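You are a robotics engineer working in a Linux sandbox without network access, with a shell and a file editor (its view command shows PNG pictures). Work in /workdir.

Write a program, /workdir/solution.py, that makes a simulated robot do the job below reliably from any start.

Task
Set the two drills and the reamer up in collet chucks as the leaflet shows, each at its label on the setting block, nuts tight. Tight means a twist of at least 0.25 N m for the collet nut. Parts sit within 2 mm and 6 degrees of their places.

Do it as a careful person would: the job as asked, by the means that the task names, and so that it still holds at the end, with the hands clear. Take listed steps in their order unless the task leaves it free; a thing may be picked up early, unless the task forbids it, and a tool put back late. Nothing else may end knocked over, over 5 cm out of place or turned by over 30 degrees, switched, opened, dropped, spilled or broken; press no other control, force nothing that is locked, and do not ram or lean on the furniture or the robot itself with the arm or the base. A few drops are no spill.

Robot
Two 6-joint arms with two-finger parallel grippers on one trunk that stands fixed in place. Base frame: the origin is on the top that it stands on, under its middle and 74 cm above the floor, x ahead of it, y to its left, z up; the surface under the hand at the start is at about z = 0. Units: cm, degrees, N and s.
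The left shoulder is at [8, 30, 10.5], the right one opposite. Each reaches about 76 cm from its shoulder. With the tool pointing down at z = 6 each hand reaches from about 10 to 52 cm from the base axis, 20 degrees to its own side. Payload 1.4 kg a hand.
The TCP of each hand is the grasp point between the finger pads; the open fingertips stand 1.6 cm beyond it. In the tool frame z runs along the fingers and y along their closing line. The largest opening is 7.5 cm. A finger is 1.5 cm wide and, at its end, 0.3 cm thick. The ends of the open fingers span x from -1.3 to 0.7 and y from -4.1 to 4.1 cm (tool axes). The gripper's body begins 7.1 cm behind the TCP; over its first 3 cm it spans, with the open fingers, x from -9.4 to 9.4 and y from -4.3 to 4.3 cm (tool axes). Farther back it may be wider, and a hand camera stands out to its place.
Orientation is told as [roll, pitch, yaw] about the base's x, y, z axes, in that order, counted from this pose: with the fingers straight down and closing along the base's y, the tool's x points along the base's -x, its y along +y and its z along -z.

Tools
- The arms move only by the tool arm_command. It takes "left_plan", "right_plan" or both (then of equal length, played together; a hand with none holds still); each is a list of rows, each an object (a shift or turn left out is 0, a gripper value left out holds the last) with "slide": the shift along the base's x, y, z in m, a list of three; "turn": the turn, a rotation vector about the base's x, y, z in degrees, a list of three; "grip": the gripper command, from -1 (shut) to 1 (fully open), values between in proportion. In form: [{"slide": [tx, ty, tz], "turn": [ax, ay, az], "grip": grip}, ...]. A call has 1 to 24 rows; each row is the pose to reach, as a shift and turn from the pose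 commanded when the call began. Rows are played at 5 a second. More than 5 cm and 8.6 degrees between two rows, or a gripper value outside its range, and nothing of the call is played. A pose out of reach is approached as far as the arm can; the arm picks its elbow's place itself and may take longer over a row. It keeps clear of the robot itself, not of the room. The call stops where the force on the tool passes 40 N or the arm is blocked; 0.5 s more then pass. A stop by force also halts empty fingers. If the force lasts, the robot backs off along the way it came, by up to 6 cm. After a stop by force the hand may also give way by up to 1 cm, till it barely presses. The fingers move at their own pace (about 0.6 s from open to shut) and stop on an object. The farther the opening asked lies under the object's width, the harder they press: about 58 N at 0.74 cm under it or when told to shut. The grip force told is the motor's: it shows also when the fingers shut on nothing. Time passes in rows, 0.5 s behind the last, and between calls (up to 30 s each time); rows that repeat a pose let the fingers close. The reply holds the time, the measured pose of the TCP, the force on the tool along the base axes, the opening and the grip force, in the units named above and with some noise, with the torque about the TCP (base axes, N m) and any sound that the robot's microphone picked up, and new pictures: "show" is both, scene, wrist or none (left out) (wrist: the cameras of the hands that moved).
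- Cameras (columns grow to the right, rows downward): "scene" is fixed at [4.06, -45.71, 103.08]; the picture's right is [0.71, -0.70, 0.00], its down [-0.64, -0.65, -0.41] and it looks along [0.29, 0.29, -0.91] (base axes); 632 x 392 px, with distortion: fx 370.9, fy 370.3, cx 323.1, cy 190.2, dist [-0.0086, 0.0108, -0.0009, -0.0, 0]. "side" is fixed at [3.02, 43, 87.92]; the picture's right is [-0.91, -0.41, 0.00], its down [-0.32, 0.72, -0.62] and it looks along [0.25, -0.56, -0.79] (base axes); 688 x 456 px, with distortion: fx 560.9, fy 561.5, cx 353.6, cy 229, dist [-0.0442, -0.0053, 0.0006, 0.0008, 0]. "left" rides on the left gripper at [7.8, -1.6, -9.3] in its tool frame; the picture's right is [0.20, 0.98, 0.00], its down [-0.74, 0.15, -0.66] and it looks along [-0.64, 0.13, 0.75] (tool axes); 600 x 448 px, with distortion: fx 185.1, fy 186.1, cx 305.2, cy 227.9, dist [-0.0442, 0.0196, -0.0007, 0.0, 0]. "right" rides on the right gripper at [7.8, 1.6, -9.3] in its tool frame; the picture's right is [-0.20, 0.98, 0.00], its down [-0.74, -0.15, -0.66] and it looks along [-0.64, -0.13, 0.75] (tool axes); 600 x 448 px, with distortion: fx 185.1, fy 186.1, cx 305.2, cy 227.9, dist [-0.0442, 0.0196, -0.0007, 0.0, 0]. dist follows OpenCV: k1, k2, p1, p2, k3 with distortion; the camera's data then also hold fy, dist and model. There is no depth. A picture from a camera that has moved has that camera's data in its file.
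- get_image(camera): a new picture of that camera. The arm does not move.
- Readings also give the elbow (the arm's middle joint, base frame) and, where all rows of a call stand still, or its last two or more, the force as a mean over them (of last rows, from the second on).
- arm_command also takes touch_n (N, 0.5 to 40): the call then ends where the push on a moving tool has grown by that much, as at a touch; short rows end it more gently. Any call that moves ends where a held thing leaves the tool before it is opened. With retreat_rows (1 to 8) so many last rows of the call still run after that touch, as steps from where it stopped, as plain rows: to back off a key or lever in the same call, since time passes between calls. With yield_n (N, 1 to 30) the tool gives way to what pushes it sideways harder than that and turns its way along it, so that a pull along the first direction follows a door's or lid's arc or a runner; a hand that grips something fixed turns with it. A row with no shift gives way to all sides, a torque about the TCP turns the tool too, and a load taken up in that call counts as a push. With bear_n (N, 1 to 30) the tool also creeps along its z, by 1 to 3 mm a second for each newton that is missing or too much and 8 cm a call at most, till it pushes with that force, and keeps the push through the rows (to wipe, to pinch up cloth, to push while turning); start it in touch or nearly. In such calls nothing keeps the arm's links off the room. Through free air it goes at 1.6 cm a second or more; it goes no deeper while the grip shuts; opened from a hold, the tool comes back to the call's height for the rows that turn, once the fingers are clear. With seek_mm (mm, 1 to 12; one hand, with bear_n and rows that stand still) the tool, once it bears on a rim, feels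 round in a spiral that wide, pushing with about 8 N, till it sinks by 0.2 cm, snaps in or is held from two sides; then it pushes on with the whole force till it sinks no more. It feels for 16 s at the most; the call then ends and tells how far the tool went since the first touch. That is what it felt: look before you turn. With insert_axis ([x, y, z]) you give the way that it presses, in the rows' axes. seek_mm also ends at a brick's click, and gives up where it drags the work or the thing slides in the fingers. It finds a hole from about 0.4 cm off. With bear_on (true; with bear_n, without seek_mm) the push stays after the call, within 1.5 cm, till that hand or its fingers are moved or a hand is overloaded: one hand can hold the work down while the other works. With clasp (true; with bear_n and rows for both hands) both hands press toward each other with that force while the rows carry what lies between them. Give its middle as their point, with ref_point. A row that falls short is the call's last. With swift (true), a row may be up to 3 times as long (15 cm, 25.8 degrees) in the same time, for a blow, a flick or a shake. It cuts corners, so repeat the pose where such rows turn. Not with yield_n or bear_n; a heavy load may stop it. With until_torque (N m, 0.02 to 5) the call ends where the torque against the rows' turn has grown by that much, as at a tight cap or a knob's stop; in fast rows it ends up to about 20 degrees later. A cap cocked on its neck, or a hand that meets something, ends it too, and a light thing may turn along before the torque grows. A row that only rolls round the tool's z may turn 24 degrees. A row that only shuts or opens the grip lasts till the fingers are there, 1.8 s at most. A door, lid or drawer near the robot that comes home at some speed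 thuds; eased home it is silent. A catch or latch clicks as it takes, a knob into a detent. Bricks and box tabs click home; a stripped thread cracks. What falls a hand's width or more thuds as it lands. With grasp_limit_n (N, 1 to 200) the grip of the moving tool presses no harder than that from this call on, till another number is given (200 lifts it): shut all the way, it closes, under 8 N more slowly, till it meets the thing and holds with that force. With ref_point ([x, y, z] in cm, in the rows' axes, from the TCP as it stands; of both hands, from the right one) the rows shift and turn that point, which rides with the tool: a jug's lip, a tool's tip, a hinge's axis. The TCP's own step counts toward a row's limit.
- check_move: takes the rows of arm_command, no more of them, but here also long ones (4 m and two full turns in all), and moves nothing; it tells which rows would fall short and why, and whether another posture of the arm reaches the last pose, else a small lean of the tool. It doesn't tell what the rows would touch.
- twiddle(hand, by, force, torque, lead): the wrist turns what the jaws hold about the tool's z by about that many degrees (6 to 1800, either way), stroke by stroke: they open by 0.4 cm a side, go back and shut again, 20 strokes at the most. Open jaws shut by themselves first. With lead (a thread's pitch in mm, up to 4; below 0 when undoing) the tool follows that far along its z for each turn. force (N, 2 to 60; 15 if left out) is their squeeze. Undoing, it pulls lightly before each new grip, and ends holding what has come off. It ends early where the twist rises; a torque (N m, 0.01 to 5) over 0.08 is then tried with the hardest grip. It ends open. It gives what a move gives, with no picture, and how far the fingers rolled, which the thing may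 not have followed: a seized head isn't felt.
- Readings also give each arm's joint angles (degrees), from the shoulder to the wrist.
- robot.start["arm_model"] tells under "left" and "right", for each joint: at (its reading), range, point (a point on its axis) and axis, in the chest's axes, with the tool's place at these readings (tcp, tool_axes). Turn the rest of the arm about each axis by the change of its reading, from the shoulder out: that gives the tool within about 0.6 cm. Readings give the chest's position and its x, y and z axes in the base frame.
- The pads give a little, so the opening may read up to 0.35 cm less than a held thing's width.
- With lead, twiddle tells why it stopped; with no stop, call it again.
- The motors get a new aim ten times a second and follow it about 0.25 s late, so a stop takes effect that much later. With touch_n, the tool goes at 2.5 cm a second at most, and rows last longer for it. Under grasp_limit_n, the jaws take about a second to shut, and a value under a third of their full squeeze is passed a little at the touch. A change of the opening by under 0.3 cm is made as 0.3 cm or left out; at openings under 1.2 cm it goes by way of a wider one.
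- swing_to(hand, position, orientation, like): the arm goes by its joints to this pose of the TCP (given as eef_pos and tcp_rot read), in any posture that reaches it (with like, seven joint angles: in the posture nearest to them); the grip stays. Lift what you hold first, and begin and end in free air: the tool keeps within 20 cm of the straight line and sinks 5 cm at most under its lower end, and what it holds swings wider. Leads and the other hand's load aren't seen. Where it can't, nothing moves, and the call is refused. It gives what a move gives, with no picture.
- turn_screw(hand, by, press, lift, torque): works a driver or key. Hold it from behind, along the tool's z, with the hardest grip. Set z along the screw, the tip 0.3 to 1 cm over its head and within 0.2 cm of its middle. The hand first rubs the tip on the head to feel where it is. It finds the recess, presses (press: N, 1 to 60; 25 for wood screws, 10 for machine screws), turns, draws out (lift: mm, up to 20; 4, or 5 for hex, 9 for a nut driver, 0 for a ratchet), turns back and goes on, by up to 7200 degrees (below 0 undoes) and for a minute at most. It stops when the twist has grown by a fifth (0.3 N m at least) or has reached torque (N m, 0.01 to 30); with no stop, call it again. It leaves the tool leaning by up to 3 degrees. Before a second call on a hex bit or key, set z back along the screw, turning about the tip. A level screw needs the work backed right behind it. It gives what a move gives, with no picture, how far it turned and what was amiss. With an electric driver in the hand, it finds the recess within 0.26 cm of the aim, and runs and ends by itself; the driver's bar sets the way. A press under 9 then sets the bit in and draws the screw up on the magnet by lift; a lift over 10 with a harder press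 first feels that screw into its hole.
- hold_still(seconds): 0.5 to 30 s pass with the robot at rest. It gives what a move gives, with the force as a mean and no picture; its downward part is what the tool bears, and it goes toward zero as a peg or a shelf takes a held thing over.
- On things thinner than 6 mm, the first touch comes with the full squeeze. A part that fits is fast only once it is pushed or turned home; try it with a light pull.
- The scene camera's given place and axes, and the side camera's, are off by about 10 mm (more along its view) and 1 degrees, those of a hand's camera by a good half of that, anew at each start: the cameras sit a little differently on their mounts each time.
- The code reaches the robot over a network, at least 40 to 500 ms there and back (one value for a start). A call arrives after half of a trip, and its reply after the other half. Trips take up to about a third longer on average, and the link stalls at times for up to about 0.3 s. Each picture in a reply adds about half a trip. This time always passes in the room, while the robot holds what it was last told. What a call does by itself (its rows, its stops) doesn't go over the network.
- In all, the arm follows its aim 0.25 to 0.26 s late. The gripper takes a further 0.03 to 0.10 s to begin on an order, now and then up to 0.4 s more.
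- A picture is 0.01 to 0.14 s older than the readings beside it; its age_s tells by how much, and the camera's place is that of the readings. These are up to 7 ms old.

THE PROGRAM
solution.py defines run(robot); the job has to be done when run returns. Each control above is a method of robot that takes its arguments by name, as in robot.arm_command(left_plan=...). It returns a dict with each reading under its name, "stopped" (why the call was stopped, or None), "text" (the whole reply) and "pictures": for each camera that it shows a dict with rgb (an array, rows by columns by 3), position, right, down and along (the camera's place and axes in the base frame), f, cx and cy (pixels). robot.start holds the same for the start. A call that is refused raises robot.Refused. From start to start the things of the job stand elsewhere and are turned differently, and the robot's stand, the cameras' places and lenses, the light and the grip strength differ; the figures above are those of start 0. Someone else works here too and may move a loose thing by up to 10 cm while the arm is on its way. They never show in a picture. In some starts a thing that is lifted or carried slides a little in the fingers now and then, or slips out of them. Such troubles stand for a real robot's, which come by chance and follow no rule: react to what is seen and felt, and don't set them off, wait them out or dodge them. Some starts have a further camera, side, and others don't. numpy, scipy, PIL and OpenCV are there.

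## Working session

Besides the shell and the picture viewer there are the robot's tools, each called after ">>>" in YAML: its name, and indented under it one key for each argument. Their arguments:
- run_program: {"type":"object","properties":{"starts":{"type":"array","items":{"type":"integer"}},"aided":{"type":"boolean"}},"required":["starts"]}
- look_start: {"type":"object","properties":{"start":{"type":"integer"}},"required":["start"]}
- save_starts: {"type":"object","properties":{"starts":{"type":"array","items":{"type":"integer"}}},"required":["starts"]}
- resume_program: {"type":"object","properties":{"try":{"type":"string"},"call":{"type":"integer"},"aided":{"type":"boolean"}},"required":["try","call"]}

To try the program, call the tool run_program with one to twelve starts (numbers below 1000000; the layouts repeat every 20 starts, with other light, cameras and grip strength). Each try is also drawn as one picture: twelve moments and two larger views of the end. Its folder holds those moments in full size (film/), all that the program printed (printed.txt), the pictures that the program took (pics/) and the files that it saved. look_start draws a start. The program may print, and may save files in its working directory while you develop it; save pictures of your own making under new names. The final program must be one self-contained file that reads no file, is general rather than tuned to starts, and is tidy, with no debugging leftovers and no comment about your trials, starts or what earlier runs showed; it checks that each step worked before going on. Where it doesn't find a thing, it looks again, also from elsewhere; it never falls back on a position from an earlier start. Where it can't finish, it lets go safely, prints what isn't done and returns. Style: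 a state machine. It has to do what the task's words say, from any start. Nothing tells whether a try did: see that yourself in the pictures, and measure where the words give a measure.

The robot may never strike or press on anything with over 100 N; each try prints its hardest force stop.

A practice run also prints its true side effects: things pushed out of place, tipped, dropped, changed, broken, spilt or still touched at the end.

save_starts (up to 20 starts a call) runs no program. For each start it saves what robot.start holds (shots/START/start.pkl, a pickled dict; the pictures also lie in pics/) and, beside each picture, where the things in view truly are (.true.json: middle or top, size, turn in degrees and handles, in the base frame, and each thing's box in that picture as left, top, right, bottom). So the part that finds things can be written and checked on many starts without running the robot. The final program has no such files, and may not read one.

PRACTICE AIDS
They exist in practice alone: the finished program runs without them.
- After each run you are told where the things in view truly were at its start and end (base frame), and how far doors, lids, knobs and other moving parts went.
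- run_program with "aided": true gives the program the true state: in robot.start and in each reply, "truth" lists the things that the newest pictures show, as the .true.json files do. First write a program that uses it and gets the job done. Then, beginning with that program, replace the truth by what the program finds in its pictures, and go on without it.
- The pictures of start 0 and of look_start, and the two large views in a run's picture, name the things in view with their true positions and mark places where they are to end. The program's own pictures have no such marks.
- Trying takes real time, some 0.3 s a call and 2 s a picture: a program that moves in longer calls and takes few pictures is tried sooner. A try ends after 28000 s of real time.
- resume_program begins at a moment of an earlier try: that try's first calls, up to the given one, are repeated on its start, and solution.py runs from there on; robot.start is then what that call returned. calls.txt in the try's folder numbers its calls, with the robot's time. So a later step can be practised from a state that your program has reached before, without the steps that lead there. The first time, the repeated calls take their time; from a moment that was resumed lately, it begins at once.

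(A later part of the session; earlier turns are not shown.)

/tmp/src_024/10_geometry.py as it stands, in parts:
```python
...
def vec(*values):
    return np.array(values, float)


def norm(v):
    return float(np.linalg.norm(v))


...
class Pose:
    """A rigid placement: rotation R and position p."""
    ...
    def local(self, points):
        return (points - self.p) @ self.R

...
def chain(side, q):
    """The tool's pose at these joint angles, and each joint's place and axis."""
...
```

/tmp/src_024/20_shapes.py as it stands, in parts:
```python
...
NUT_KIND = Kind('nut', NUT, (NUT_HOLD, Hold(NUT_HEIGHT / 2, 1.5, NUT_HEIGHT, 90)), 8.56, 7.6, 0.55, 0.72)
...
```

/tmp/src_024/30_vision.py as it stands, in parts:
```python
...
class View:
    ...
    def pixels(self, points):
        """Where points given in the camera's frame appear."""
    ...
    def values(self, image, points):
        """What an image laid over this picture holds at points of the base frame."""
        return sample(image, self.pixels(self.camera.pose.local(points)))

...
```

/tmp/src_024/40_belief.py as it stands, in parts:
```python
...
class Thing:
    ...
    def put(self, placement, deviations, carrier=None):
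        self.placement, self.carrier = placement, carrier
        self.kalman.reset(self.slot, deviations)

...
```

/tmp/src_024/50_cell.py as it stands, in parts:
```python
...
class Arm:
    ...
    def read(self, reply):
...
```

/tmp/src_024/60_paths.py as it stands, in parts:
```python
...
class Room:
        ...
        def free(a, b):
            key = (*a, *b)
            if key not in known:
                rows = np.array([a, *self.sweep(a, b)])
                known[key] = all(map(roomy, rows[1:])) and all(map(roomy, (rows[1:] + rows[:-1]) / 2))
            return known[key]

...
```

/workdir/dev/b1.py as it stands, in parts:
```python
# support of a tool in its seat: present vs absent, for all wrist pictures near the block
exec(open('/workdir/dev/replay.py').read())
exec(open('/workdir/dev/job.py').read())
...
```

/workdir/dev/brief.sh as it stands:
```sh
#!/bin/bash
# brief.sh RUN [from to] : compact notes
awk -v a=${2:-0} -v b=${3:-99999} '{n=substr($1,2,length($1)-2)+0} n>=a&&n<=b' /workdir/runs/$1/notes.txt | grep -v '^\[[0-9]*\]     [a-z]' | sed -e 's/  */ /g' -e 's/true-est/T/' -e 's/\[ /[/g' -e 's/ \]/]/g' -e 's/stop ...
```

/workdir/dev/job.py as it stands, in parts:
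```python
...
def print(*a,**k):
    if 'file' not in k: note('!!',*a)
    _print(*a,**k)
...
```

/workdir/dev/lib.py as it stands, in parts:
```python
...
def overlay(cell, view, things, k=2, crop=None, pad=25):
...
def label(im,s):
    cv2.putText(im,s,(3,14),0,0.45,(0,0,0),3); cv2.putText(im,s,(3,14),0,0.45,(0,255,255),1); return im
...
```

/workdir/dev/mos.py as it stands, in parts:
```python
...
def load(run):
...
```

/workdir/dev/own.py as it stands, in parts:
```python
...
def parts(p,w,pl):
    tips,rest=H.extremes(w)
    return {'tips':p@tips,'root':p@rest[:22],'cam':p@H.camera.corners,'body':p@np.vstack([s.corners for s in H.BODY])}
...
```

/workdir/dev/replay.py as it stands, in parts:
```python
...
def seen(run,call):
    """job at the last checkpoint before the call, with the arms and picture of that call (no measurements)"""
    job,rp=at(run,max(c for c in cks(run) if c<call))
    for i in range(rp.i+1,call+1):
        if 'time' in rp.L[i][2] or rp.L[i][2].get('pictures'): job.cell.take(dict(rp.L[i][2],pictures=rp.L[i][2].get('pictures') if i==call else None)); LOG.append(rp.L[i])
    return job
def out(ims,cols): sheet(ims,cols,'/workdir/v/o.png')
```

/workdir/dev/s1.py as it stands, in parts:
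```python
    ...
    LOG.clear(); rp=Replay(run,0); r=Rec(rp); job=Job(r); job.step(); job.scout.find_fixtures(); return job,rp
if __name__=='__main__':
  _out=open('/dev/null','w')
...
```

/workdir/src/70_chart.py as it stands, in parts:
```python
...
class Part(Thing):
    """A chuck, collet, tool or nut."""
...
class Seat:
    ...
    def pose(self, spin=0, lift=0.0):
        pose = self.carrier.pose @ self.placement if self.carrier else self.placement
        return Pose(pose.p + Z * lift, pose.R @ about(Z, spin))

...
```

View /workdir/v/o.png

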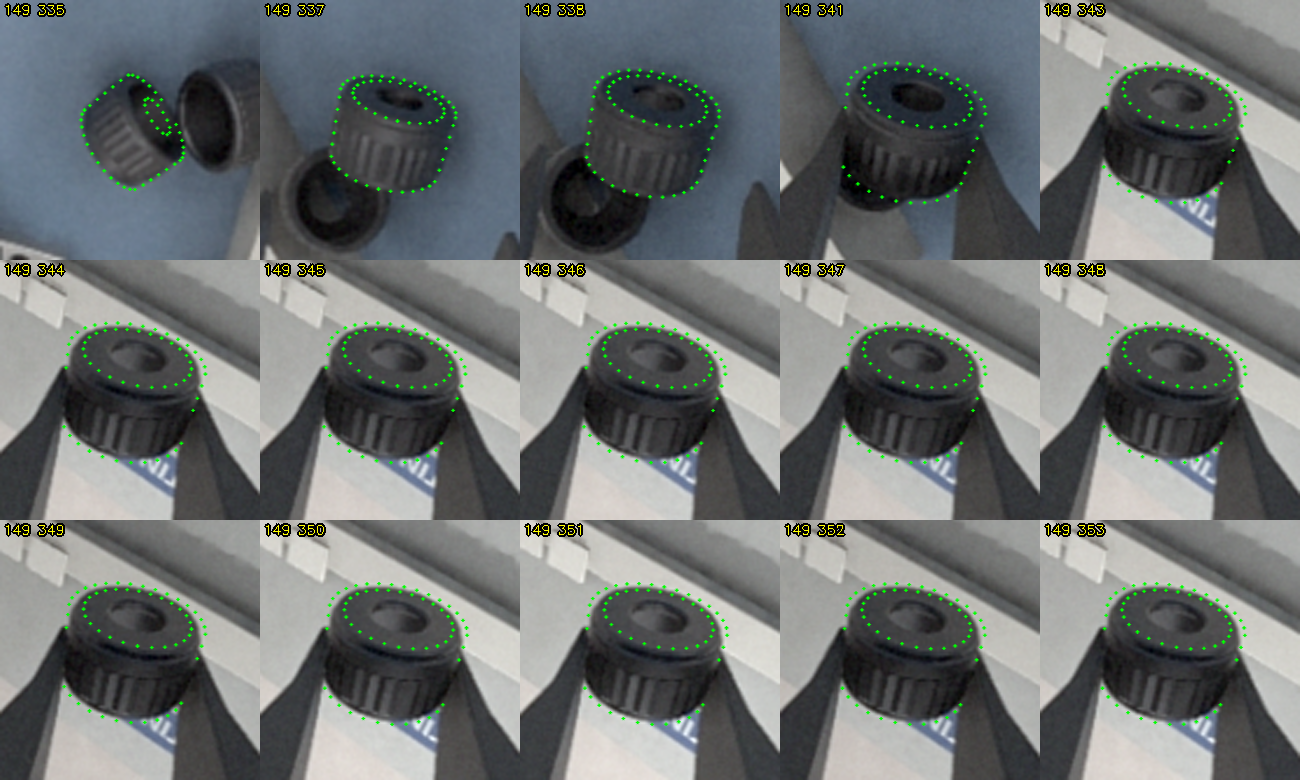

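```bash
cd /workdir; python3 - <<'E'
exec(open('/workdir/dev/lib.py').read())
L=load('025_start149')
for i in (342,343,344,345,363,364):
    n,k,o=L[i]; pl=k.get('left_plan') or k.get('right_plan')
    print(i,n,[x for x in k if 'plan' in x],len(pl),np.round(pl[-1]['slide'],3),np.round(pl[-1]['turn']),o['left_eef_pos'],o['left_tcp_rot'],o['left_joint angles'],o['right_eef_pos'])
    print('   ',[l[:200] for l in o['text'].split('\n') if not l.startswith(('left_','right_','chest','time','truth'))][:4])
E
sed -n 95,239p src/10_geometry.py
```

```text
342 arm_command ['left_plan'] 24 [-0.02 -0.34  0.18] [ 46. -78. -50.] [26.53, -28.85, 27.69] [-73.1, -85.3, 43.2] [82.8, 37.6, 0.0, 63.1, -8.5, 142.7, 6.4] [14.61, -46.78, 19.2]
    ['left hand out of reach, approached as far as the arm can: row 23 (row 23: the arm would meet the other arm; short by 2.4 cm and 2.0 degrees)', "left joints allow a turn about the tool's z of: [0.0, -110.0]", 'the left forearm leant on something, up to 5 N']
343 arm_command ['left_plan'] 4 [-0.   -0.02 -0.07] [ 6. -1.  1.] [26.53, -28.85, 27.7] [-73.3, -85.2, 43.3] [82.8, 37.6, 0.0, 63.1, -8.5, 142.7, 6.4] [14.61, -46.78, 19.2]
    ['left hand out of reach, approached as far as the arm can: row 1 (row 1: the arm would meet the other arm; short by 3.2 cm and 3.0 degrees)', "left joints allow a turn about the tool's z of: [0.0, -110.0]"]
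344 arm_command ['left_plan'] 16 [-0.01 -0.02 -0.08] [ 7. -1.  0.] [26.53, -28.85, 27.7] [-73.4, -85.2, 43.4] [82.8, 37.6, 0.0, 63.1, -8.5, 142.7, 6.4] [14.61, -46.78, 19.2]
    ['left hand out of reach, approached as far as the arm can: row 1 (row 1: the arm would meet the other arm; short by 0.5 cm and 0.0 degrees)', "left joints allow a turn about the tool's z of: [0.0, -110.0]"]
345 arm_command ['left_plan'] 17 [-0.01 -0.02 -0.08] [ 7. -1.  0.] [26.53, -28.85, 27.71] [-73.5, -85.2, 43.5] [82.8, 37.6, 0.0, 63.1, -8.5, 142.7, 6.4] [14.61, -46.78, 19.2]
    ['left hand out of reach, approached as far as the arm can: row 1 (row 1: the arm would meet the other arm; short by 0.6 cm and 0.0 degrees)', "left joints allow a turn about the tool's z of: [0.0, -110.0]"]
363 arm_command ['left_plan'] 9 [-0.01 -0.02 -0.11] [ 6. -1.  0.] [26.55, -28.84, 29.34] [-80.0, -85.4, 50.0] [82.8, 37.8, 0.0, 59.6, -6.1, 142.7, 5.5] [14.6, -46.77, 19.21]
    ['left hand out of reach, approached as far as the arm can: row 1 (row 1: the arm would meet the other arm; short by 3.4 cm and 2.0 degrees)', "left joints allow a turn about the tool's z of: [0.0, -110.0]"]
364 arm_command ['left_plan'] 2 [-0.  0.  0.] [-0. -0. -0.] [26.49, -28.63, 21.25] [-76.7, -85.7, 46.8] [82.8, 38.3, 0.0, 77.1, -23.7, 142.8, 5.5] [14.6, -46.76, 19.22]
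    ["left joints allow a turn about the tool's z of: [10.0, -110.0]"]

    @property
    def inverse(self):
        return Pose(-self.p @ self.R, self.R.T)

    @property
    def axis(self):
        return self.R[:, 2]

    def local(self, points):
        return (points - self.p) @ self.R

    def shifted(self, shift):
        return Pose(self.p + shift, self.R)

    def turned(self, R, centre):
        return Pose(centre + R @ (self.p - centre), R @ self.R)

    def nudged(self, twist):
        """Moved by a small shift and turn, both given in its own axes."""
        return Pose(self.p + self.R @ twist[:3], self.R @ rotation(twist[3:]))

    def toward(self, other, share):
        turn = rotation_vector(other.R @ self.R.T)
        return Pose(self.p + (other.p - self.p) * share, rotation(turn * share) @ self.R)

    def gap(self, other):
        """Distance and angle to another pose."""
        return norm(other.p - self.p), norm(rotation_vector(other.R @ self.R.T)) / DEG

    def twists(self):
        """Matrix taking a twist in its own axes to a twist about the origin."""
        matrix = np.zeros((6, 6))
        matrix[:3, :3] = matrix[3:, 3:] = self.R
        matrix[:3, 3:] = skew(self.p) @ self.R
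        return matrix


class Solid:
    """The convex hull of some corners."""

    def __init__(self, corners):
        self.corners = np.array(corners, float)
        self.planes = np.unique(ConvexHull(self.corners).equations.round(4), axis=0)

    @classmethod
    def box(cls, xs, ys, zs):
        return cls(list(itertools.product(xs, ys, zs)))

    @classmethod
    def cone(cls, r0, z0, r1, z1, sides=16):
        turns = np.arange(sides) * 2 * np.pi / sides
        return cls([(r * np.cos(a), r * np.sin(a), z) for r, z in ((r0, z0), (r1, z1)) for a in turns])

    def distance(self, points):
        return (points @ self.planes[:, :3].T + self.planes[:, 3]).max(-1)

    def entry(self, eye, points, grow):
        """At what share of the way from the eye to each point the solid begins; 1 where it is missed."""
        near = self.planes[:, :3] @ eye + self.planes[:, 3] - grow
        far = points @ self.planes[:, :3].T + self.planes[:, 3] - grow
        share = near / np.where(near == far, 1e-9, near - far)
        enter = np.where((near > 0) & (far <= 0), share, 0).max(1)
        leave = np.where((near <= 0) & (far > 0), share, 1).min(1)
        return np.where(~((near > 0) & (far > 0)).any(1) & (enter < leave), enter, 1)

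    def hides(self, eye, points, grow):
        return self.entry(eye, points, grow) < 1

    def tops(self, points):
        """Its height over each of some points on the bench; zero beside it or where it hangs high."""
        level, slope = points @ self.planes[:, :3].T + self.planes[:, 3], self.planes[:, 2]
        heights = -level / np.where(np.abs(slope) < 1e-3, 1e-3, slope)
        top, bottom = heights[:, slope > -1e-3].min(1), heights[:, slope <= -1e-3].max(1)
        return np.where((top > bottom) & (bottom < 10), top, 0)

    def cloud(self, spacing):
        """Points spread over its surface."""
        points = [self.corners]
        for a, b, c in self.corners[ConvexHull(self.corners).simplices]:
            n = int(max(norm(b - a), norm(c - a), norm(c - b)) / spacing * 2) + 1
            points.append([a + (b - a) * i / n + (c - a) * j / n
                           for i in range(n + 1) for j in range(n + 1 - i)])
        points = np.vstack(points)
        return points[np.unique(np.round(points / spacing), axis=0, return_index=True)[1]]


# ---------------------------------------------------------------- the arms' build

SIDES = {'left': 1.0, 'right': -1.0}
UPPER_ARM, FOREARM, WRIST_DROP = 26.4, vec(24.5, 0, 6.0), 7.4
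WRIST_TO_TCP = vec(4.4, 0, 16.63)
JOINT_MIN = vec(-148, -88, 2, -88, 2, -118)
JOINT_MAX = vec(173, 118, 175, 88, 178, 118)


def foot(side):
    return vec(6, 30 * side, 0)


def chain(side, q):
    """The tool's pose at these joint angles, and each joint's place and axis."""
    R = about(Z, -side * q[0])
    shoulder = foot(side) + R @ vec(2, 0, 10.5)
    hinge = R[:, 1]
    R = R @ about(Y, q[1])
    elbow = shoulder + R[:, 2] * UPPER_ARM
    R = R @ about(Y, q[2] - 90)
    knuckle = elbow + R @ FOREARM
    R = R @ about(Y, q[3] - 90)
    wrist, lean = knuckle - R[:, 2] * WRIST_DROP, side * R[:, 0]
    R = R @ about(X, side * (q[4] - 90)) @ about(Z, side * q[5]) @ DOWN
    places = np.array([foot(side), shoulder, elbow, knuckle, wrist, wrist])
    axes = np.array([-side * Z, hinge, hinge, hinge, lean, -side * R[:, 2]])
    return Pose(wrist + R @ WRIST_TO_TCP, R), places, axes


def joints_for(side, tool):
    """The joint angles for a tool pose, or None beyond the arm's length."""
    wrist = tool.p - tool.R @ WRIST_TO_TCP - foot(side)
    swing = bearing(wrist)
    M = about(Z, -swing) @ tool.R @ DOWN
    pitch = np.arctan2(M[0, 2], M[2, 2])
    out = np.hypot(wrist[0], wrist[1]) - 2 + WRIST_DROP * np.sin(pitch)
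    up = wrist[2] - 10.5 + WRIST_DROP * np.cos(pitch)
    fore = norm(FOREARM)
    cosine = (out * out + up * up - UPPER_ARM ** 2 - fore ** 2) / (2 * UPPER_ARM * fore)
    if abs(cosine) > 1:
        return None
    bend = np.arccos(cosine)
    shoulder = np.arctan2(out, up) - np.arctan2(fore * np.sin(bend), UPPER_ARM + fore * cosine)
    elbow = bend + np.arctan2(FOREARM[2], FOREARM[0])
    lean = -np.arcsin(np.clip(M[1, 2], -1, 1))
    roll = np.arctan2(M[1, 0], M[1, 1])
    return vec(-side * swing * DEG, shoulder, elbow, pitch + np.pi - shoulder - elbow,
               np.pi / 2 + side * lean, side * roll) / DEG


def slack(q):
    """Degrees left before a joint's stop, a stretched elbow or a folded wrist."""
    if q is None:
        return -180.0
    return min((q - JOINT_MIN).min(), (JOINT_MAX - q).min(), (q[2] - 25) / 2, 72 - abs(q[4] - 90))
```

```bash
cd /workdir; W=170 dev/brief.sh 025_start150 305 380 | grep  'plan\|!!\|play\|accept\|examine' | head -30;  W=170 dev/brief.sh 025_start150 536 662 | grep  '!!\|accept\|examine\|hints' | head -30; python3 - <<'E'
exec(open('/workdir/dev/replay.py').read())
ims=[]
L=load('025_start150')
cs=[i for i in range(305,372) if L[i][2].get('pictures') and 'scene' not in L[i][2]['pictures']]
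print(cs)
for c in [cs[0],cs[1],cs[2],*cs[-5:]]:
    job=seen('025_start150',c); v=list(job.cell.views.values())[0]; p=min(job.chart.parts[9:],key=lambda p:norm(p.centre-vec(31,-22,7)))
    p.put(Pose(vec(31.3,-22,5.6)),np.zeros(6)) if p not in job.cell.things else 0
    im=overlay(job.cell,v,[p],k=330,crop=p,pad=50); ims.append(label(im,str(c)))
out(ims,4)
E
```

```text
[306] examine [30.9 -26.66 17.8] 2 -0.26 nut [29.1 -23.06 7.53] tilt 82
[312] examine [29.1 -23.06 7.53] 4 0.02 nut [30.9 -22.16 7.03] tilt 20
[312] accept nut [31.28 -22.12 6.84] yaw -0.2 tilt 27.8 T [0.12 0.12 0.06] yaw 9.0 tilt 29 0.0
[312] plan right nut [21.2 -4.1 1.25] yaw 0.0 tilt 0.0 T [-0. 0.2 0.05] yaw 50.0 tilt 0 -> 2 pitch 25 tilt 25
[318] play p [20.74 -3.97 2.28] w 6.19 F [-0.12 0.03 0.74] T [0.02 -0.02 0.03]
[324] play p [30.61 -26.66 11.66] w 4.01 F [-0.6 -0.9 -1.7] T [-0.05 -0.08 0.01]
[349] play p [30.3 -26.45 11.08] w 4.03 F [0.4 0. 0.5] T [0.1 -0.11 0.02]
[357] plan right nut [14.47 23.72 1.24] yaw -0.0 tilt 0.0 T [0.23 -0.02 0.06] yaw 142.0 tilt 0 -> 1 pitch 25 tilt 25
[361] play p [14.88 22.74 4.06] w 6.12 F [-0.2 -2.6 -0.6] T [0. 0.01 0.]
[362] play p [14.88 22.74 4.06] w 6.12 F [-0.9 -2.6 -0.4] T [0.04 -0.02 0.03]
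[363] play p [14.88 22.74 4.06] w 6.12 F [-0.6 -1.8 -0.3] T [0.03 -0.01 0.01]
[363] !! grasp: the hand does not get to the nut
[365] plan right nut [14.43 23.8 1.25] yaw 0.0 tilt 0.1 T [0.27 -0.1 0.05] yaw 142.0 tilt 0 -> 1 pitch 35 tilt 35
[368] play p [12.24 20.82 7.09] w 6.12 F [-1.8 -5.9 6.7] T [0.09 0.17 0.07]
[369] play p [12.27 20.82 7.11] w 6.12 F [0. -3.4 4.2] T [0.07 0.11 0.06]
[370] play p [12.27 20.83 7.11] w 6.12 F [-1.3 -5. 7.4] T [0.11 0.21 0.12]
[370] !! grasp: the hand does not get to the nut
[372] plan right nut [14.5 23.77 1.25] yaw -0.0 tilt 0.1 T [0.2 -0.07 0.05] yaw 142.0 tilt 0 -> 1 pitch 35 tilt 35
[375] play p [14.78 23.55 2.16] w 6.12 F [-0.36 -0.67 0.16] T [-0.02 0. 0.02]
[380] !! carry: the nut has slipped out of the fingers
[536] !! choose: the nut cannot be taken as it seems to lie
[538] hints [array([24.2, -23.6, 1.])]
[540] examine [24.2 -23.6 1.] 2 -0.4 nut [27.8 -23. 7.95] tilt 49
[542] examine [31.28 -22.14 5.83] 2 -0.26 nut [31.28 -22.44 7.02] tilt 81
[546] examine [31.28 -22.44 7.02] 4 -0.01 nut [31.28 -22.44 7.27] tilt 13
[551] examine [6.31 -42.03 2.03] 2 -0.24 nut [2.71 -38.43 3.3] tilt 120
[554] examine [2.71 -38.43 3.3] 4 -0.15 nut [3.91 -34.83 9.67] tilt 120
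[556] examine [2.4 -38.3 2.03] 2 -0.38 nut [2.7 -35.6 2.03] tilt 90
[556] !! search: no free way for the left arm
[561] hints [array([24.2, -23.6, 1.]), array([24.2, -23.6, 1.])]
[564] examine [31.28 -22.14 5.83] 2 -0.05 nut [30.98 -22.44 6.98] tilt 34
[571] examine [30.98 -22.44 6.98] 4 -0.16 nut [30.68 -22.44 7.42] tilt 30
[574] examine [53. -59.9 1.25] 2 -0.21 nut [52.7 -60.5 2.03] tilt 90
[576] examine [52.7 -60.5 2.03] 4 -0.22 nut [52.1 -60.8 2.03] tilt 90
[579] examine [51.53 -66.31 2.03] 2 -0.27 nut [50.03 -69.91 2.03] tilt 90
[581] examine [50.03 -69.91 2.03] 4 -0.24 nut [50.93 -72.91 1.25] tilt 0
[591] examine [58.66 -61.73 2.03] 2 -0.27 nut [61.36 -61.43 2.03] tilt 90
[593] examine [61.36 -61.43 2.03] 4 -0.24 nut [64.96 -62.63 1.25] tilt 180
[595] examine [51.83 -63.31 2.03] 2 -0.13 nut [52.12 -60.01 2.03] tilt 90
[598] examine [52.12 -60.01 2.03] 4 -0.22 nut [52.12 -60.01 2.03] tilt 90
[603] examine [5.15 -21.65 1.25] 2 -0.46 nut [8.15 -21.05 1.25] tilt 0
[609] examine [41.6 47.8 1.25] 2 -0.26 nut [38.9 50.8 2.03] tilt 90
[611] examine [38.9 50.8 2.03] 4 -0.31 nut [39.2 50.8 2.03] tilt 90
[620] examine [50.6 -72.8 1.5] 2 -0.17 nut [50.6 -70.7 2.03] tilt 90
[622] examine [50.6 -70.7 2.03] 4 -0.29 nut [50.6 -72.2 1.25] tilt 0
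[625] examine [50.45 -69.8 1.25] 2 -0.21 nut [50.15 -72.5 2.03] tilt 90
[627] examine [50.15 -72.5 2.03] 4 -0.2 nut [50.45 -70.4 2.03] tilt 90
[634] examine [65.6 -48.8 1.5] 2 -0.47 nut [69.2 -45.2 2.03] tilt 90
[638] examine [31.65 50.95 2.03] 2 -0.07 nut [34.65 50.95 2.03] tilt 90
[641] examine [34.65 50.95 2.03] 4 -0.3 nut [34.65 50.95 2.03] tilt 90
[306, 309, 312, 316, 317, 320, 321, 322, 323, 324, 326, 327, 357, 359, 360, 366, 367]Traceback (most recent call last):
  File "<stdin>", line 9, in <module>
  File "<string>", line 31, in overlay
cv2.error: OpenCV(4.12.0) /io/opencv/modules/core/src/alloc.cpp:73: error: (-4:Insufficient memory) Failed to allocate 87816960000 bytes in function 'OutOfMemoryError'
```

View /workdir/v/o.png

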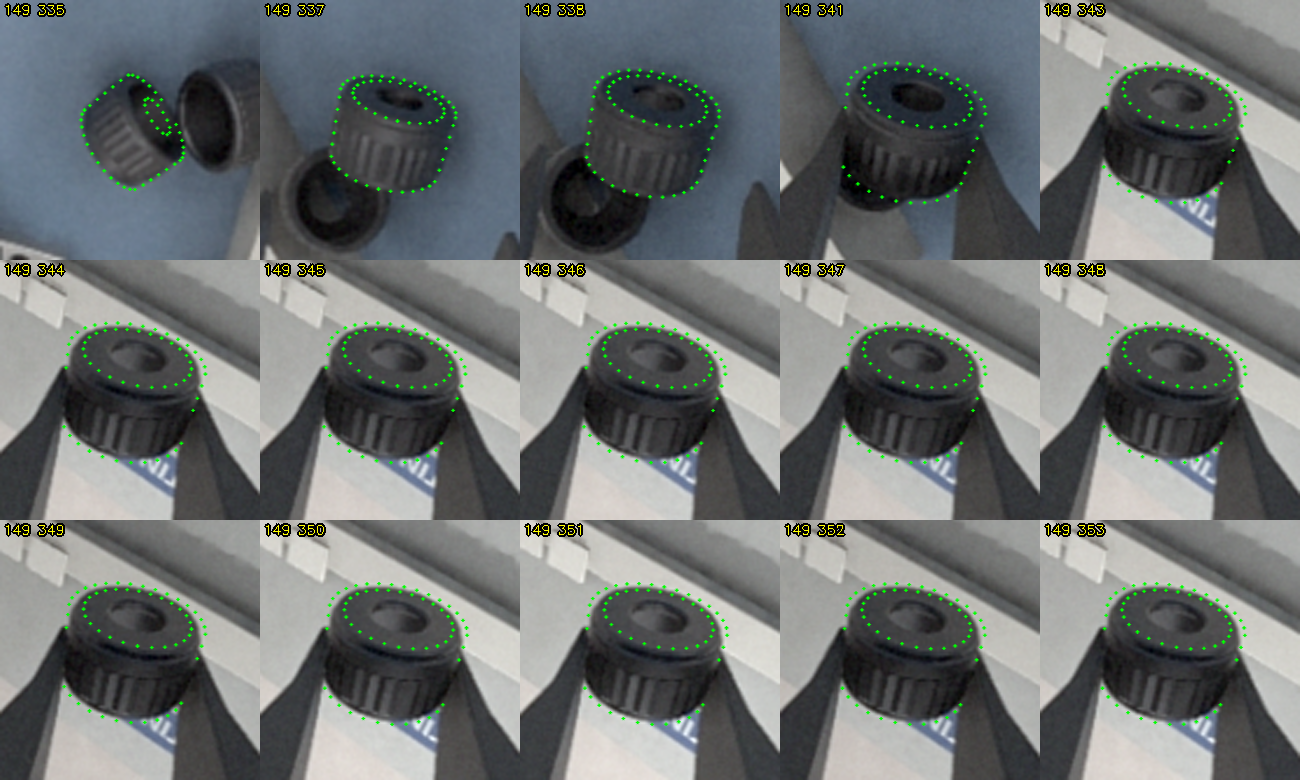

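```bash
cd /workdir; rm v/o.png; python3 - <<'E'
exec(open('/workdir/dev/replay.py').read())
ims=[]
L=load('025_start150')
for i in (359,360,361,366,367,368):
    n,k,o=L[i]
    print(i,o['right_eef_pos'],o['right_joint angles'],o['left_eef_pos'],o['left_elbow'],[l[:200] for l in o['text'].split('\n') if not l.startswith(('left_','right_','chest','time','truth')) and 'allow' not in l][:2])
for c in [306,309,312,542,546,564]:
    job=seen('025_start150',c); v=list(job.cell.views.values())[0]
    p=Part(job.cell.kalman,NUT_KIND); p.put(Pose(vec(31.3,-22,5.6)),np.zeros(6))
    im=overlay(job.cell,v,[],k=1); u=v.pixels(v.camera.pose.local(vec(31.3,-22,7))).astype(int)
    im=cv2.copyMakeBorder(im,100,100,100,100,0)[u[1]+30:u[1]+170,u[0]+30:u[0]+170]
    ims.append(label(cv2.resize(im,(400,400),interpolation=cv2.INTER_CUBIC),str(c)))
out(ims,3)
E
# all "out of reach" and "leant" messages in recent runs
python3 - <<'E'
import glob,pickle,re,collections
for d in sorted(glob.glob('/workdir/runs/02[0-5]*')):
    try: L=pickle.load(open(d+'/log.pkl','rb'))
    except Exception as e: continue
    ev=[]
    for i,(n,k,o) in enumerate(L):
        for l in o.get('text','').split('\n'):
            if 'out of reach' in l: ev.append('%d:%s'%(i,re.sub(r'.*\(row \d+: ','',l)[:45]))
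            if 'leant' in l or 'struck' in l or 'bump' in l: ev.append('%d:%s'%(i,l[:60]))
    if ev: print(d[-12:],len(ev),ev[:4])
E
```

```text
359 [15.57, 21.17, 7.89] [77.3, 47.5, 0.0, 49.0, 60.9, 77.3, -23.7] [12.54, 48.18, 19.25] [4.49, 25.78, 36.11] []
360 [15.17, 22.42, 5.64] [78.0, 49.5, 0.0, 50.7, 56.2, 77.3, -23.1] [12.54, 48.18, 19.25] [4.49, 25.78, 36.11] []
361 [15.03, 22.77, 4.97] [78.2, 50.6, 0.0, 50.2, 55.6, 77.3, -23.0] [12.54, 48.18, 19.25] [4.49, 25.78, 36.11] ['right hand out of reach, approached as far as the arm can: row 2 (row 2: the arm would meet the other arm; short by 0.4 cm and 0.0 degrees)']
366 [12.79, 20.77, 8.03] [84.5, 32.6, 0.0, 76.8, 37.2, 102.1, 22.3] [12.54, 48.18, 19.25] [4.49, 25.78, 36.11] []
367 [12.87, 20.87, 7.95] [84.3, 32.8, 0.0, 76.6, 37.0, 101.8, 22.0] [12.54, 48.18, 19.25] [4.49, 25.78, 36.11] ["right hand out of reach, approached as far as the arm can: row 1 (row 1: the arm would meet the robot's body; short by 1.4 cm and 0.0 degrees)"]
368 [12.86, 20.86, 7.87] [84.3, 32.9, 0.0, 76.6, 36.9, 101.8, 22.0] [12.54, 48.18, 19.25] [4.49, 25.78, 36.11] ["right hand out of reach, approached as far as the arm can: row 1 (row 1: the arm would meet the robot's body; short by 0.5 cm and 0.0 degrees)"]
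020_start107 2 ["42:the arm would meet the robot's body; short by", "43:the arm would meet the robot's body; short by"]
020_start115 1 ["190:the arm can't take that pose from this postur"]
020_start122 2 ["174:the arm can't take that pose from this postur", "265:the arm can't take that pose from this postur"]
021_start105 1 ["76:the arm can't take that pose from this postur"]
021_start110 3 ['273:the arm would meet the other arm; short by 0.', '274:the arm would meet the other arm; short by 0.', '275:the arm would meet the other arm; short by 0.']
021_start111 3 ["149:the arm would meet the robot's body; short by", "150:the arm would meet the robot's body; short by", "152:the arm would meet the robot's body; short by"]
021_start112 3 ['20:the right upper arm leant on something, up to 5 N', '21:the right upper arm leant on something, up to 6 N', '33:the arm would meet the other arm; short by 0.']
021_start123 3 ["247:the arm would meet the robot's body; short by", "248:the arm would meet the robot's body; short by", "249:the arm would meet the robot's body; short by"]
022_start111 6 ['147:the arm would meet the other arm; short by 0.', '212:the arm would meet the other arm; short by 1.', '219:the arm would meet the other arm; short by 1.', '220:the arm would meet the other arm; short by 1.']
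022_start112 17 ['20:the arm would meet the other arm; short by 0.', '20:the right upper arm leant on something, up to 8 N', '21:the right upper arm leant on something, up to 8 N', '346:the arm would meet the other arm; short by 1.']
022_start123 5 ['170:the arm would meet the other arm; short by 0.', '170:the right upper arm leant on something, up to 4 N', '421:the arm would meet the other arm; short by 3.', '421:the left forearm leant on something, up to 6 N']
023_start104 2 ["218:the arm can't take that pose from this postur", "311:the arm can't take that pose from this postur"]
023_start123 3 ["252:the arm would meet the robot's body; short by", "253:the arm would meet the robot's body; short by", "254:the arm would meet the robot's body; short by"]
024_start102 1 ["307:the arm can't take that pose from this postur"]
024_start108 2 ["259:the arm can't take that pose from this postur", "305:the arm can't take that pose from this postur"]
025_start144 11 ['701:the arm would meet the other arm; short by 1.', '702:the arm would meet the other arm; short by 2.', '784:the arm would meet the other arm; short by 0.', '808:the arm would meet the other arm; short by 2.']
025_start149 85 ['342:the arm would meet the other arm; short by 2.', '342:the left forearm leant on something, up to 5 N', '343:the arm would meet the other arm; short by 3.', '344:the arm would meet the other arm; short by 0.']
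025_start150 20 ['12:the arm would meet the other arm; short by 1.', '12:the right forearm leant on something, up to 5 N', '13:the right forearm leant on something, up to 4 N', '361:the arm would meet the other arm; short by 0.']
```

View /workdir/v/o.png

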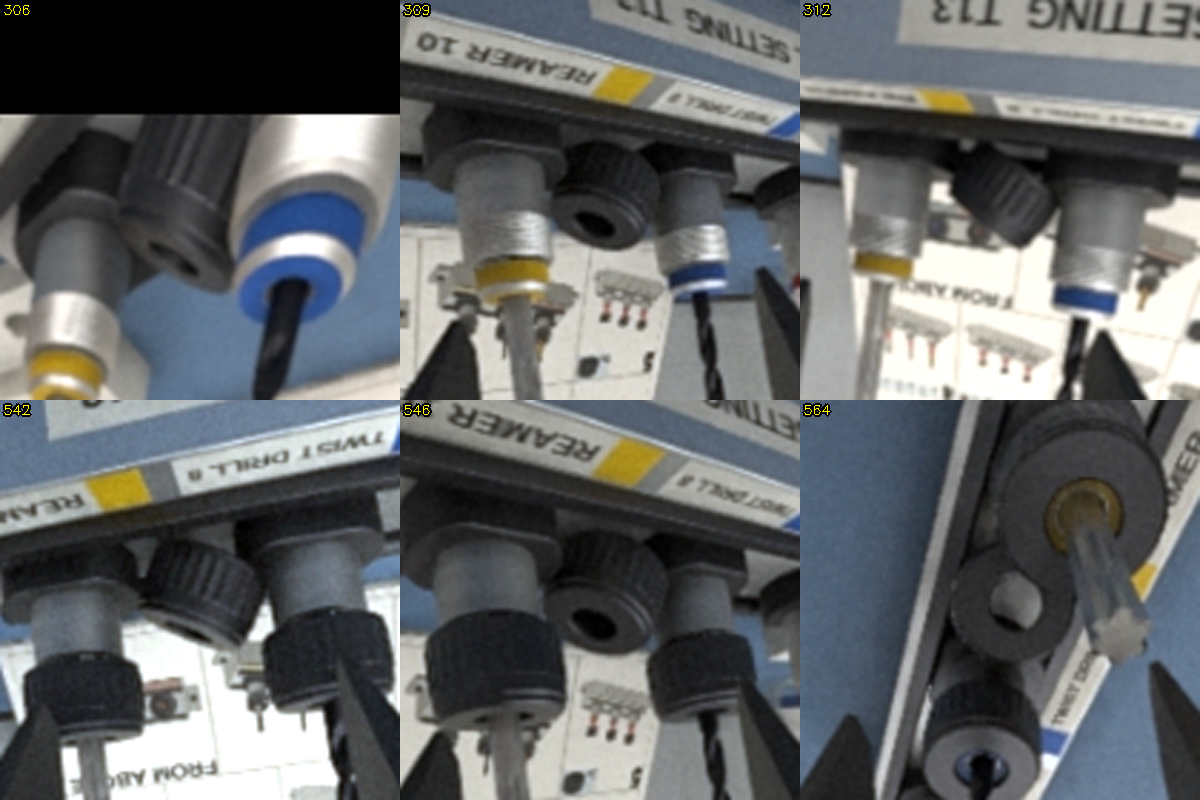

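```bash
cd /workdir; cat > dev/lean.py <<'E'
exec(open('/workdir/dev/lib.py').read())
import glob,re
def qs(o,n): return np.delete(np.array(o[n+'_joint angles'],float),2)
def segs(side,q):
    tool,pl,_=chain(side,q); return tool,[pl[0]+Z*1,pl[1],pl[2],pl[3],pl[4],tool@vec(-4.4,0,-11),tool@vec(-2,0,-4)]
names=['foot','upper','fore','knuck','wrist','hand']
def sd(a,b,c,d):
    s=np.linspace(0,1,25)[:,None]; return np.linalg.norm((a+(b-a)*s)[:,None]-(c+(d-c)*s)[None],axis=2).min()
def closest(o):
    (_,A),(_,B)=segs(1.,qs(o,'left')),segs(-1.,qs(o,'right'))
    return min((sd(A[i],A[i+1],B[j],B[j+1]),'L'+names[i],'R'+names[j]) for i in range(6) for j in range(6))
if __name__=='__main__':
  for d in sorted(glob.glob('/workdir/runs/'+sys.argv[1]+'*')):
    try: L=pickle.load(open(d+'/log.pkl','rb'))
    except Exception as e: continue
    last=None; free=[]
    for i,(n,k,o) in enumerate(L):
        if 'left_joint angles' not in o: continue
        ls=[l for l in o.get('text','').split('\n') if 'would meet' in l or 'leant' in l]
        c=closest(o)
        if not ls: free.append((round(c[0],1),i,*c[1:])); continue
        if last is not None and i-last<3 and not any('leant' in l for l in ls): last=i; continue
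        if last is not None and i-last<2: last=i; continue
        last=i; arm='left' if 'left_plan' in k else 'right'
        print(d[-12:],i,arm,'%.1f %s %s'%c,np.round(o[arm+'_eef_pos']),np.round(qs(o,arm)),[re.sub(r'.*\(row \d+: the arm would meet','',l)[:48] for l in ls])
    print('   free min',sorted(free)[:3])
E
python3 dev/lean.py '02[0-5]' | cut -c1-230 | awk '/free min/{if(p)print; p=0; next}{print; p=1}' | head -70
```

```text
020_start107 42 right 35.8 Lfore Rhand [-8. -7. 26.] [116. -20.  95.  69.  90.  32.] [" the robot's body; short by 0.6 cm and 0.0 degre"]
   free min [(np.float64(12.6), 39, 'Lupper', 'Rhand'), (np.float64(15.0), 40, 'Lupper', 'Rhand'), (np.float64(15.4), 27, 'Lhand', 'Rupper')]
021_start110 273 right 12.4 Lfoot Rhand [15. 23.  5.] [ 78.  50.  50.  56.  78. -22.] [' the other arm; short by 0.4 cm and 0.0 degrees)']
   free min [(np.float64(12.2), 280, 'Lfoot', 'Rhand'), (np.float64(12.2), 281, 'Lfoot', 'Rhand'), (np.float64(12.3), 276, 'Lfoot', 'Rhand')]
021_start111 149 right 53.1 Lupper Rknuck [ 24. -26.  14.] [ 58. -75. 156.  43. 148.  33.] [" the robot's body; short by 0.6 cm and 0.0 degre"]
   free min [(np.float64(26.9), 213, 'Lupper', 'Rhand'), (np.float64(27.3), 211, 'Lupper', 'Rhand'), (np.float64(27.3), 212, 'Lupper', 'Rhand')]
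021_start112 20 left 11.7 Lhand Rupper [ 14. -23.  14.] [ 78.  32.  68.  40.  75. -16.] ['the right upper arm leant on something, up to 5 ']
021_start112 33 right 11.0 Lupper Rhand [15. 26. 16.] [ 78.  36.  60.  38.  79. -10.] [' the other arm; short by 0.8 cm and 1.0 degrees)']
   free min [(np.float64(13.0), 41, 'Lhand', 'Rupper'), (np.float64(13.2), 40, 'Lhand', 'Rupper'), (np.float64(13.3), 25, 'Lupper', 'Rhand')]
021_start123 247 right 28.7 Lupper Rhand [9. 1. 3.] [ 82.   6. 120.  36.  85.  -6.] [" the robot's body; short by 0.7 cm and 0.0 degre"]
   free min [(np.float64(24.0), 42, 'Lupper', 'Rknuck'), (np.float64(24.0), 162, 'Lupper', 'Rhand'), (np.float64(24.1), 160, 'Lfoot', 'Rhand')]
022_start111 147 left 11.4 Lwrist Rupper [ 21. -27.  13.] [ 84.  39.  69.  20. 128.  24.] [' the other arm; short by 0.3 cm and 0.0 degrees)']
022_start111 212 right 12.8 Lupper Rhand [ 7. 16. 18.] [89. 24. 68. 56. 92. 11.] [' the other arm; short by 1.1 cm and 0.0 degrees)']
022_start111 219 left 11.3 Lhand Rupper [ 16. -27.  15.] [ 77.  39.  55.  41.  74. -18.] [' the other arm; short by 1.0 cm and 1.0 degrees)']
022_start111 347 right 30.7 Lfore Rhand [ 0. -3. 25.] [ 98. -17.  93.  70.  92.  37.] [" the robot's body; short by 2.7 cm and 2.0 degre"]
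   free min [(np.float64(10.8), 213, 'Lupper', 'Rhand'), (np.float64(11.5), 240, 'Lhand', 'Rupper'), (np.float64(11.6), 165, 'Lhand', 'Rhand')]
022_start112 20 left 12.2 Lhand Rupper [ 16. -24.  14.] [ 77.  37.  60.  44.  75. -16.] [' the other arm; short by 0.4 cm and 1.0 degrees)', 'the right upper arm leant on something, up to 8 ']
022_start112 346 left 12.3 Lhand Rupper [ 16. -24.  18.] [ 76.  40.  45.  55.  75. -16.] [' the other arm; short by 1.6 cm and 2.0 degrees)', 'the right upper arm leant on something, up to 7 ']
022_start112 386 left 15.1 Lhand Rupper [ 11. -12.  14.] [ 83.  35.  54.  80.  86. -13.] [' the other arm; short by 2.1 cm and 3.0 degrees)', 'the left forearm leant on something, up to 13 N']
022_start112 400 left 14.5 Lknuck Rupper [ 16. -16.  15.] [ 81.  40.  45.  79. 111.  44.] [' the other arm; short by 4.0 cm and 3.0 degrees)', 'the left forearm leant on something, up to 19 N']
022_start112 435 right 10.4 Lupper Rhand [12. 23. 18.] [ 81.  24.  75.  31.  78. -11.] [' the other arm; short by 0.4 cm and 0.0 degrees)']
022_start112 441 right 11.8 Lupper Rhand [15. 24. 19.] [ 78.  30.  63.  40.  77. -12.] [' the other arm; short by 2.4 cm and 3.0 degrees)']
022_start112 449 right 11.6 Lupper Rhand [15. 23. 20.] [ 84.  30.  59.  47. 104.  15.] [' the other arm; short by 3.6 cm and 3.0 degrees)']
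022_start112 458 right 13.0 Lupper Rhand [ 5. 16. 24.] [ 96.  23.  55.  68. 116.  54.] [' the other arm; short by 0.9 cm and 1.0 degrees)']
   free min [(np.float64(10.3), 434, 'Lupper', 'Rhand'), (np.float64(11.5), 258, 'Lhand', 'Rhand'), (np.float64(11.5), 260, 'Lhand', 'Rhand')]
022_start123 170 left 11.8 Lhand Rupper [ 16. -25.  15.] [ 77.  37.  58.  44.  77. -14.] [' the other arm; short by 0.7 cm and 1.0 degrees)', 'the right upper arm leant on something, up to 4 ']
022_start123 421 left 13.0 Lhand Rupper [ 12. -18.  14.] [82. 33. 60. 60. 86. -7.] [' the other arm; short by 3.0 cm and 4.0 degrees)', 'the left forearm leant on something, up to 6 N']
   free min [(np.float64(12.2), 221, 'Lhand', 'Rhand'), (np.float64(12.2), 223, 'Lhand', 'Rhand'), (np.float64(12.3), 219, 'Lhand', 'Rhand')]
023_start123 252 right 28.7 Lupper Rhand [9. 1. 4.] [ 82.   5. 119.  37.  85.  -6.] [" the robot's body; short by 0.6 cm and 0.0 degre"]
   free min [(np.float64(9.8), 28, 'Lknuck', 'Rupper'), (np.float64(12.2), 22, 'Lknuck', 'Rupper'), (np.float64(12.2), 154, 'Lhand', 'Rhand')]
025_start144 701 left 11.4 Lknuck Rupper [ 22. -26.  14.] [ 83.  38.  67.  24. 129.  26.] [' the other arm; short by 1.7 cm and 1.0 degrees)']
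025_start144 784 right 12.0 Lupper Rhand [15. 22. 15.] [80. 44. 42. 63. 89. -5.] [' the other arm; short by 0.4 cm and 0.0 degrees)']
025_start144 808 right 11.3 Lupper Rhand [16. 26. 16.] [ 77.  35.  61.  38.  74. -20.] [' the other arm; short by 2.5 cm and 2.0 degrees)']
025_start144 977 right 11.3 Lupper Rhand [15. 24. 14.] [80. 50. 32. 66. 90. -3.] [' the other arm; short by 1.4 cm and 1.0 degrees)']
025_start144 1022 right 12.1 Lupper Rhand [15. 22. 15.] [80. 41. 45. 62. 89. -4.] [' the other arm; short by 0.7 cm and 1.0 degrees)']
025_start144 1035 right 12.3 Lupper Rhand [16. 25. 20.] [ 76.  37.  48.  50.  75. -18.] [' the other arm; short by 0.9 cm and 1.0 degrees)']
025_start144 1042 right 12.0 Lupper Rhand [14. 22. 20.] [ 78.  26.  65.  43.  73. -20.] [' the other arm; short by 0.7 cm and 1.0 degrees)']
025_start144 1052 right 11.7 Lupper Rhand [13. 20. 19.] [ 80.  31.  55.  57.  76. -23.] [' the other arm; short by 0.8 cm and 1.0 degrees)']
025_start144 1139 left 11.7 Lknuck Rupper [ 22. -27.  15.] [ 83.  38.  64.  26. 129.  34.] [' the other arm; short by 2.9 cm and 5.0 degrees)']
   free min [(np.float64(10.9), 125, 'Lhand', 'Rhand'), (np.float64(11.0), 143, 'Lhand', 'Rhand'), (np.float64(11.1), 130, 'Lhand', 'Rhand')]
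025_start149 342 left 10.4 Lknuck Rupper [ 27. -29.  28.] [ 83.  38.  63.  -8. 143.   6.] [' the other arm; short by 2.4 cm and 2.0 degrees)', 'the left forearm leant on something, up to 5 N']
025_start149 366 left 10.1 Lknuck Rupper [ 26. -30.  21.] [ 83.  41.  72. -19. 143.   4.] [' the other arm; short by 0.4 cm and 1.0 degrees)']
025_start149 433 left 8.7 Lknuck Rupper [ 26. -31.  19.] [ 84.  46.  68. -18. 144.   3.] [' the other arm; short by 1.0 cm and 0.0 degrees)']
   free min [(np.float64(8.7), 431, 'Lknuck', 'Rupper'), (np.float64(8.7), 432, 'Lknuck', 'Rupper'), (np.float64(9.7), 387, 'Lknuck', 'Rupper')]
025_start150 12 right 14.2 Lupper Rhand [12. 16. 16.] [84. 30. 60. 63. 99. 23.] [' the other arm; short by 1.2 cm and 8.0 degrees)', 'the right forearm leant on something, up to 5 N']
025_start150 361 right 12.3 Lfoot Rhand [15. 23.  5.] [ 78.  51.  50.  56.  77. -23.] [' the other arm; short by 0.4 cm and 0.0 degrees)']
025_start150 367 right 12.7 Lupper Rhand [13. 21.  8.] [ 84.  33.  77.  37. 102.  22.] [" the robot's body; short by 1.4 cm and 0.0 degre"]
025_start150 552 left 10.5 Lhand Rupper [  1. -20.  21.] [97. 25. 63. 49. 98. 13.] [' the other arm; short by 1.8 cm and 1.0 degrees)']
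025_start150 558 left 14.0 Lhand Rupper [ -2. -17.  26.] [103.  18.  63.  54. 104.  17.] [" the robot's body; short by 1.3 cm and 0.0 degre"]
025_start150 709 left 10.8 Lhand Rupper [  0. -20.  25.] [ 99.  24.  57.  54. 102.  15.] [' the other arm; short by 0.3 cm and 0.0 degrees)']
025_start150 795 left 11.9 Lhand Rupper [ 11. -20.  17.] [ 89.  19.  82.  33. 109.  22.] [' the other arm; short by 0.9 cm and 1.0 degrees)']
025_start150 807 right 13.4 Lupper Rhand [11. 17. 18.] [84. 29. 58. 63. 92.  7.] [' the other arm; short by 1.1 cm and 1.0 degrees)', 'the right forearm leant on something, up to 12 N']
   free min [(np.float64(8.6), 710, 'Lhand', 'Rupper'), (np.float64(10.6), 551, 'Lhand', 'Rupper'), (np.float64(11.8), 794, 'Lhand', 'Rupper')]
```

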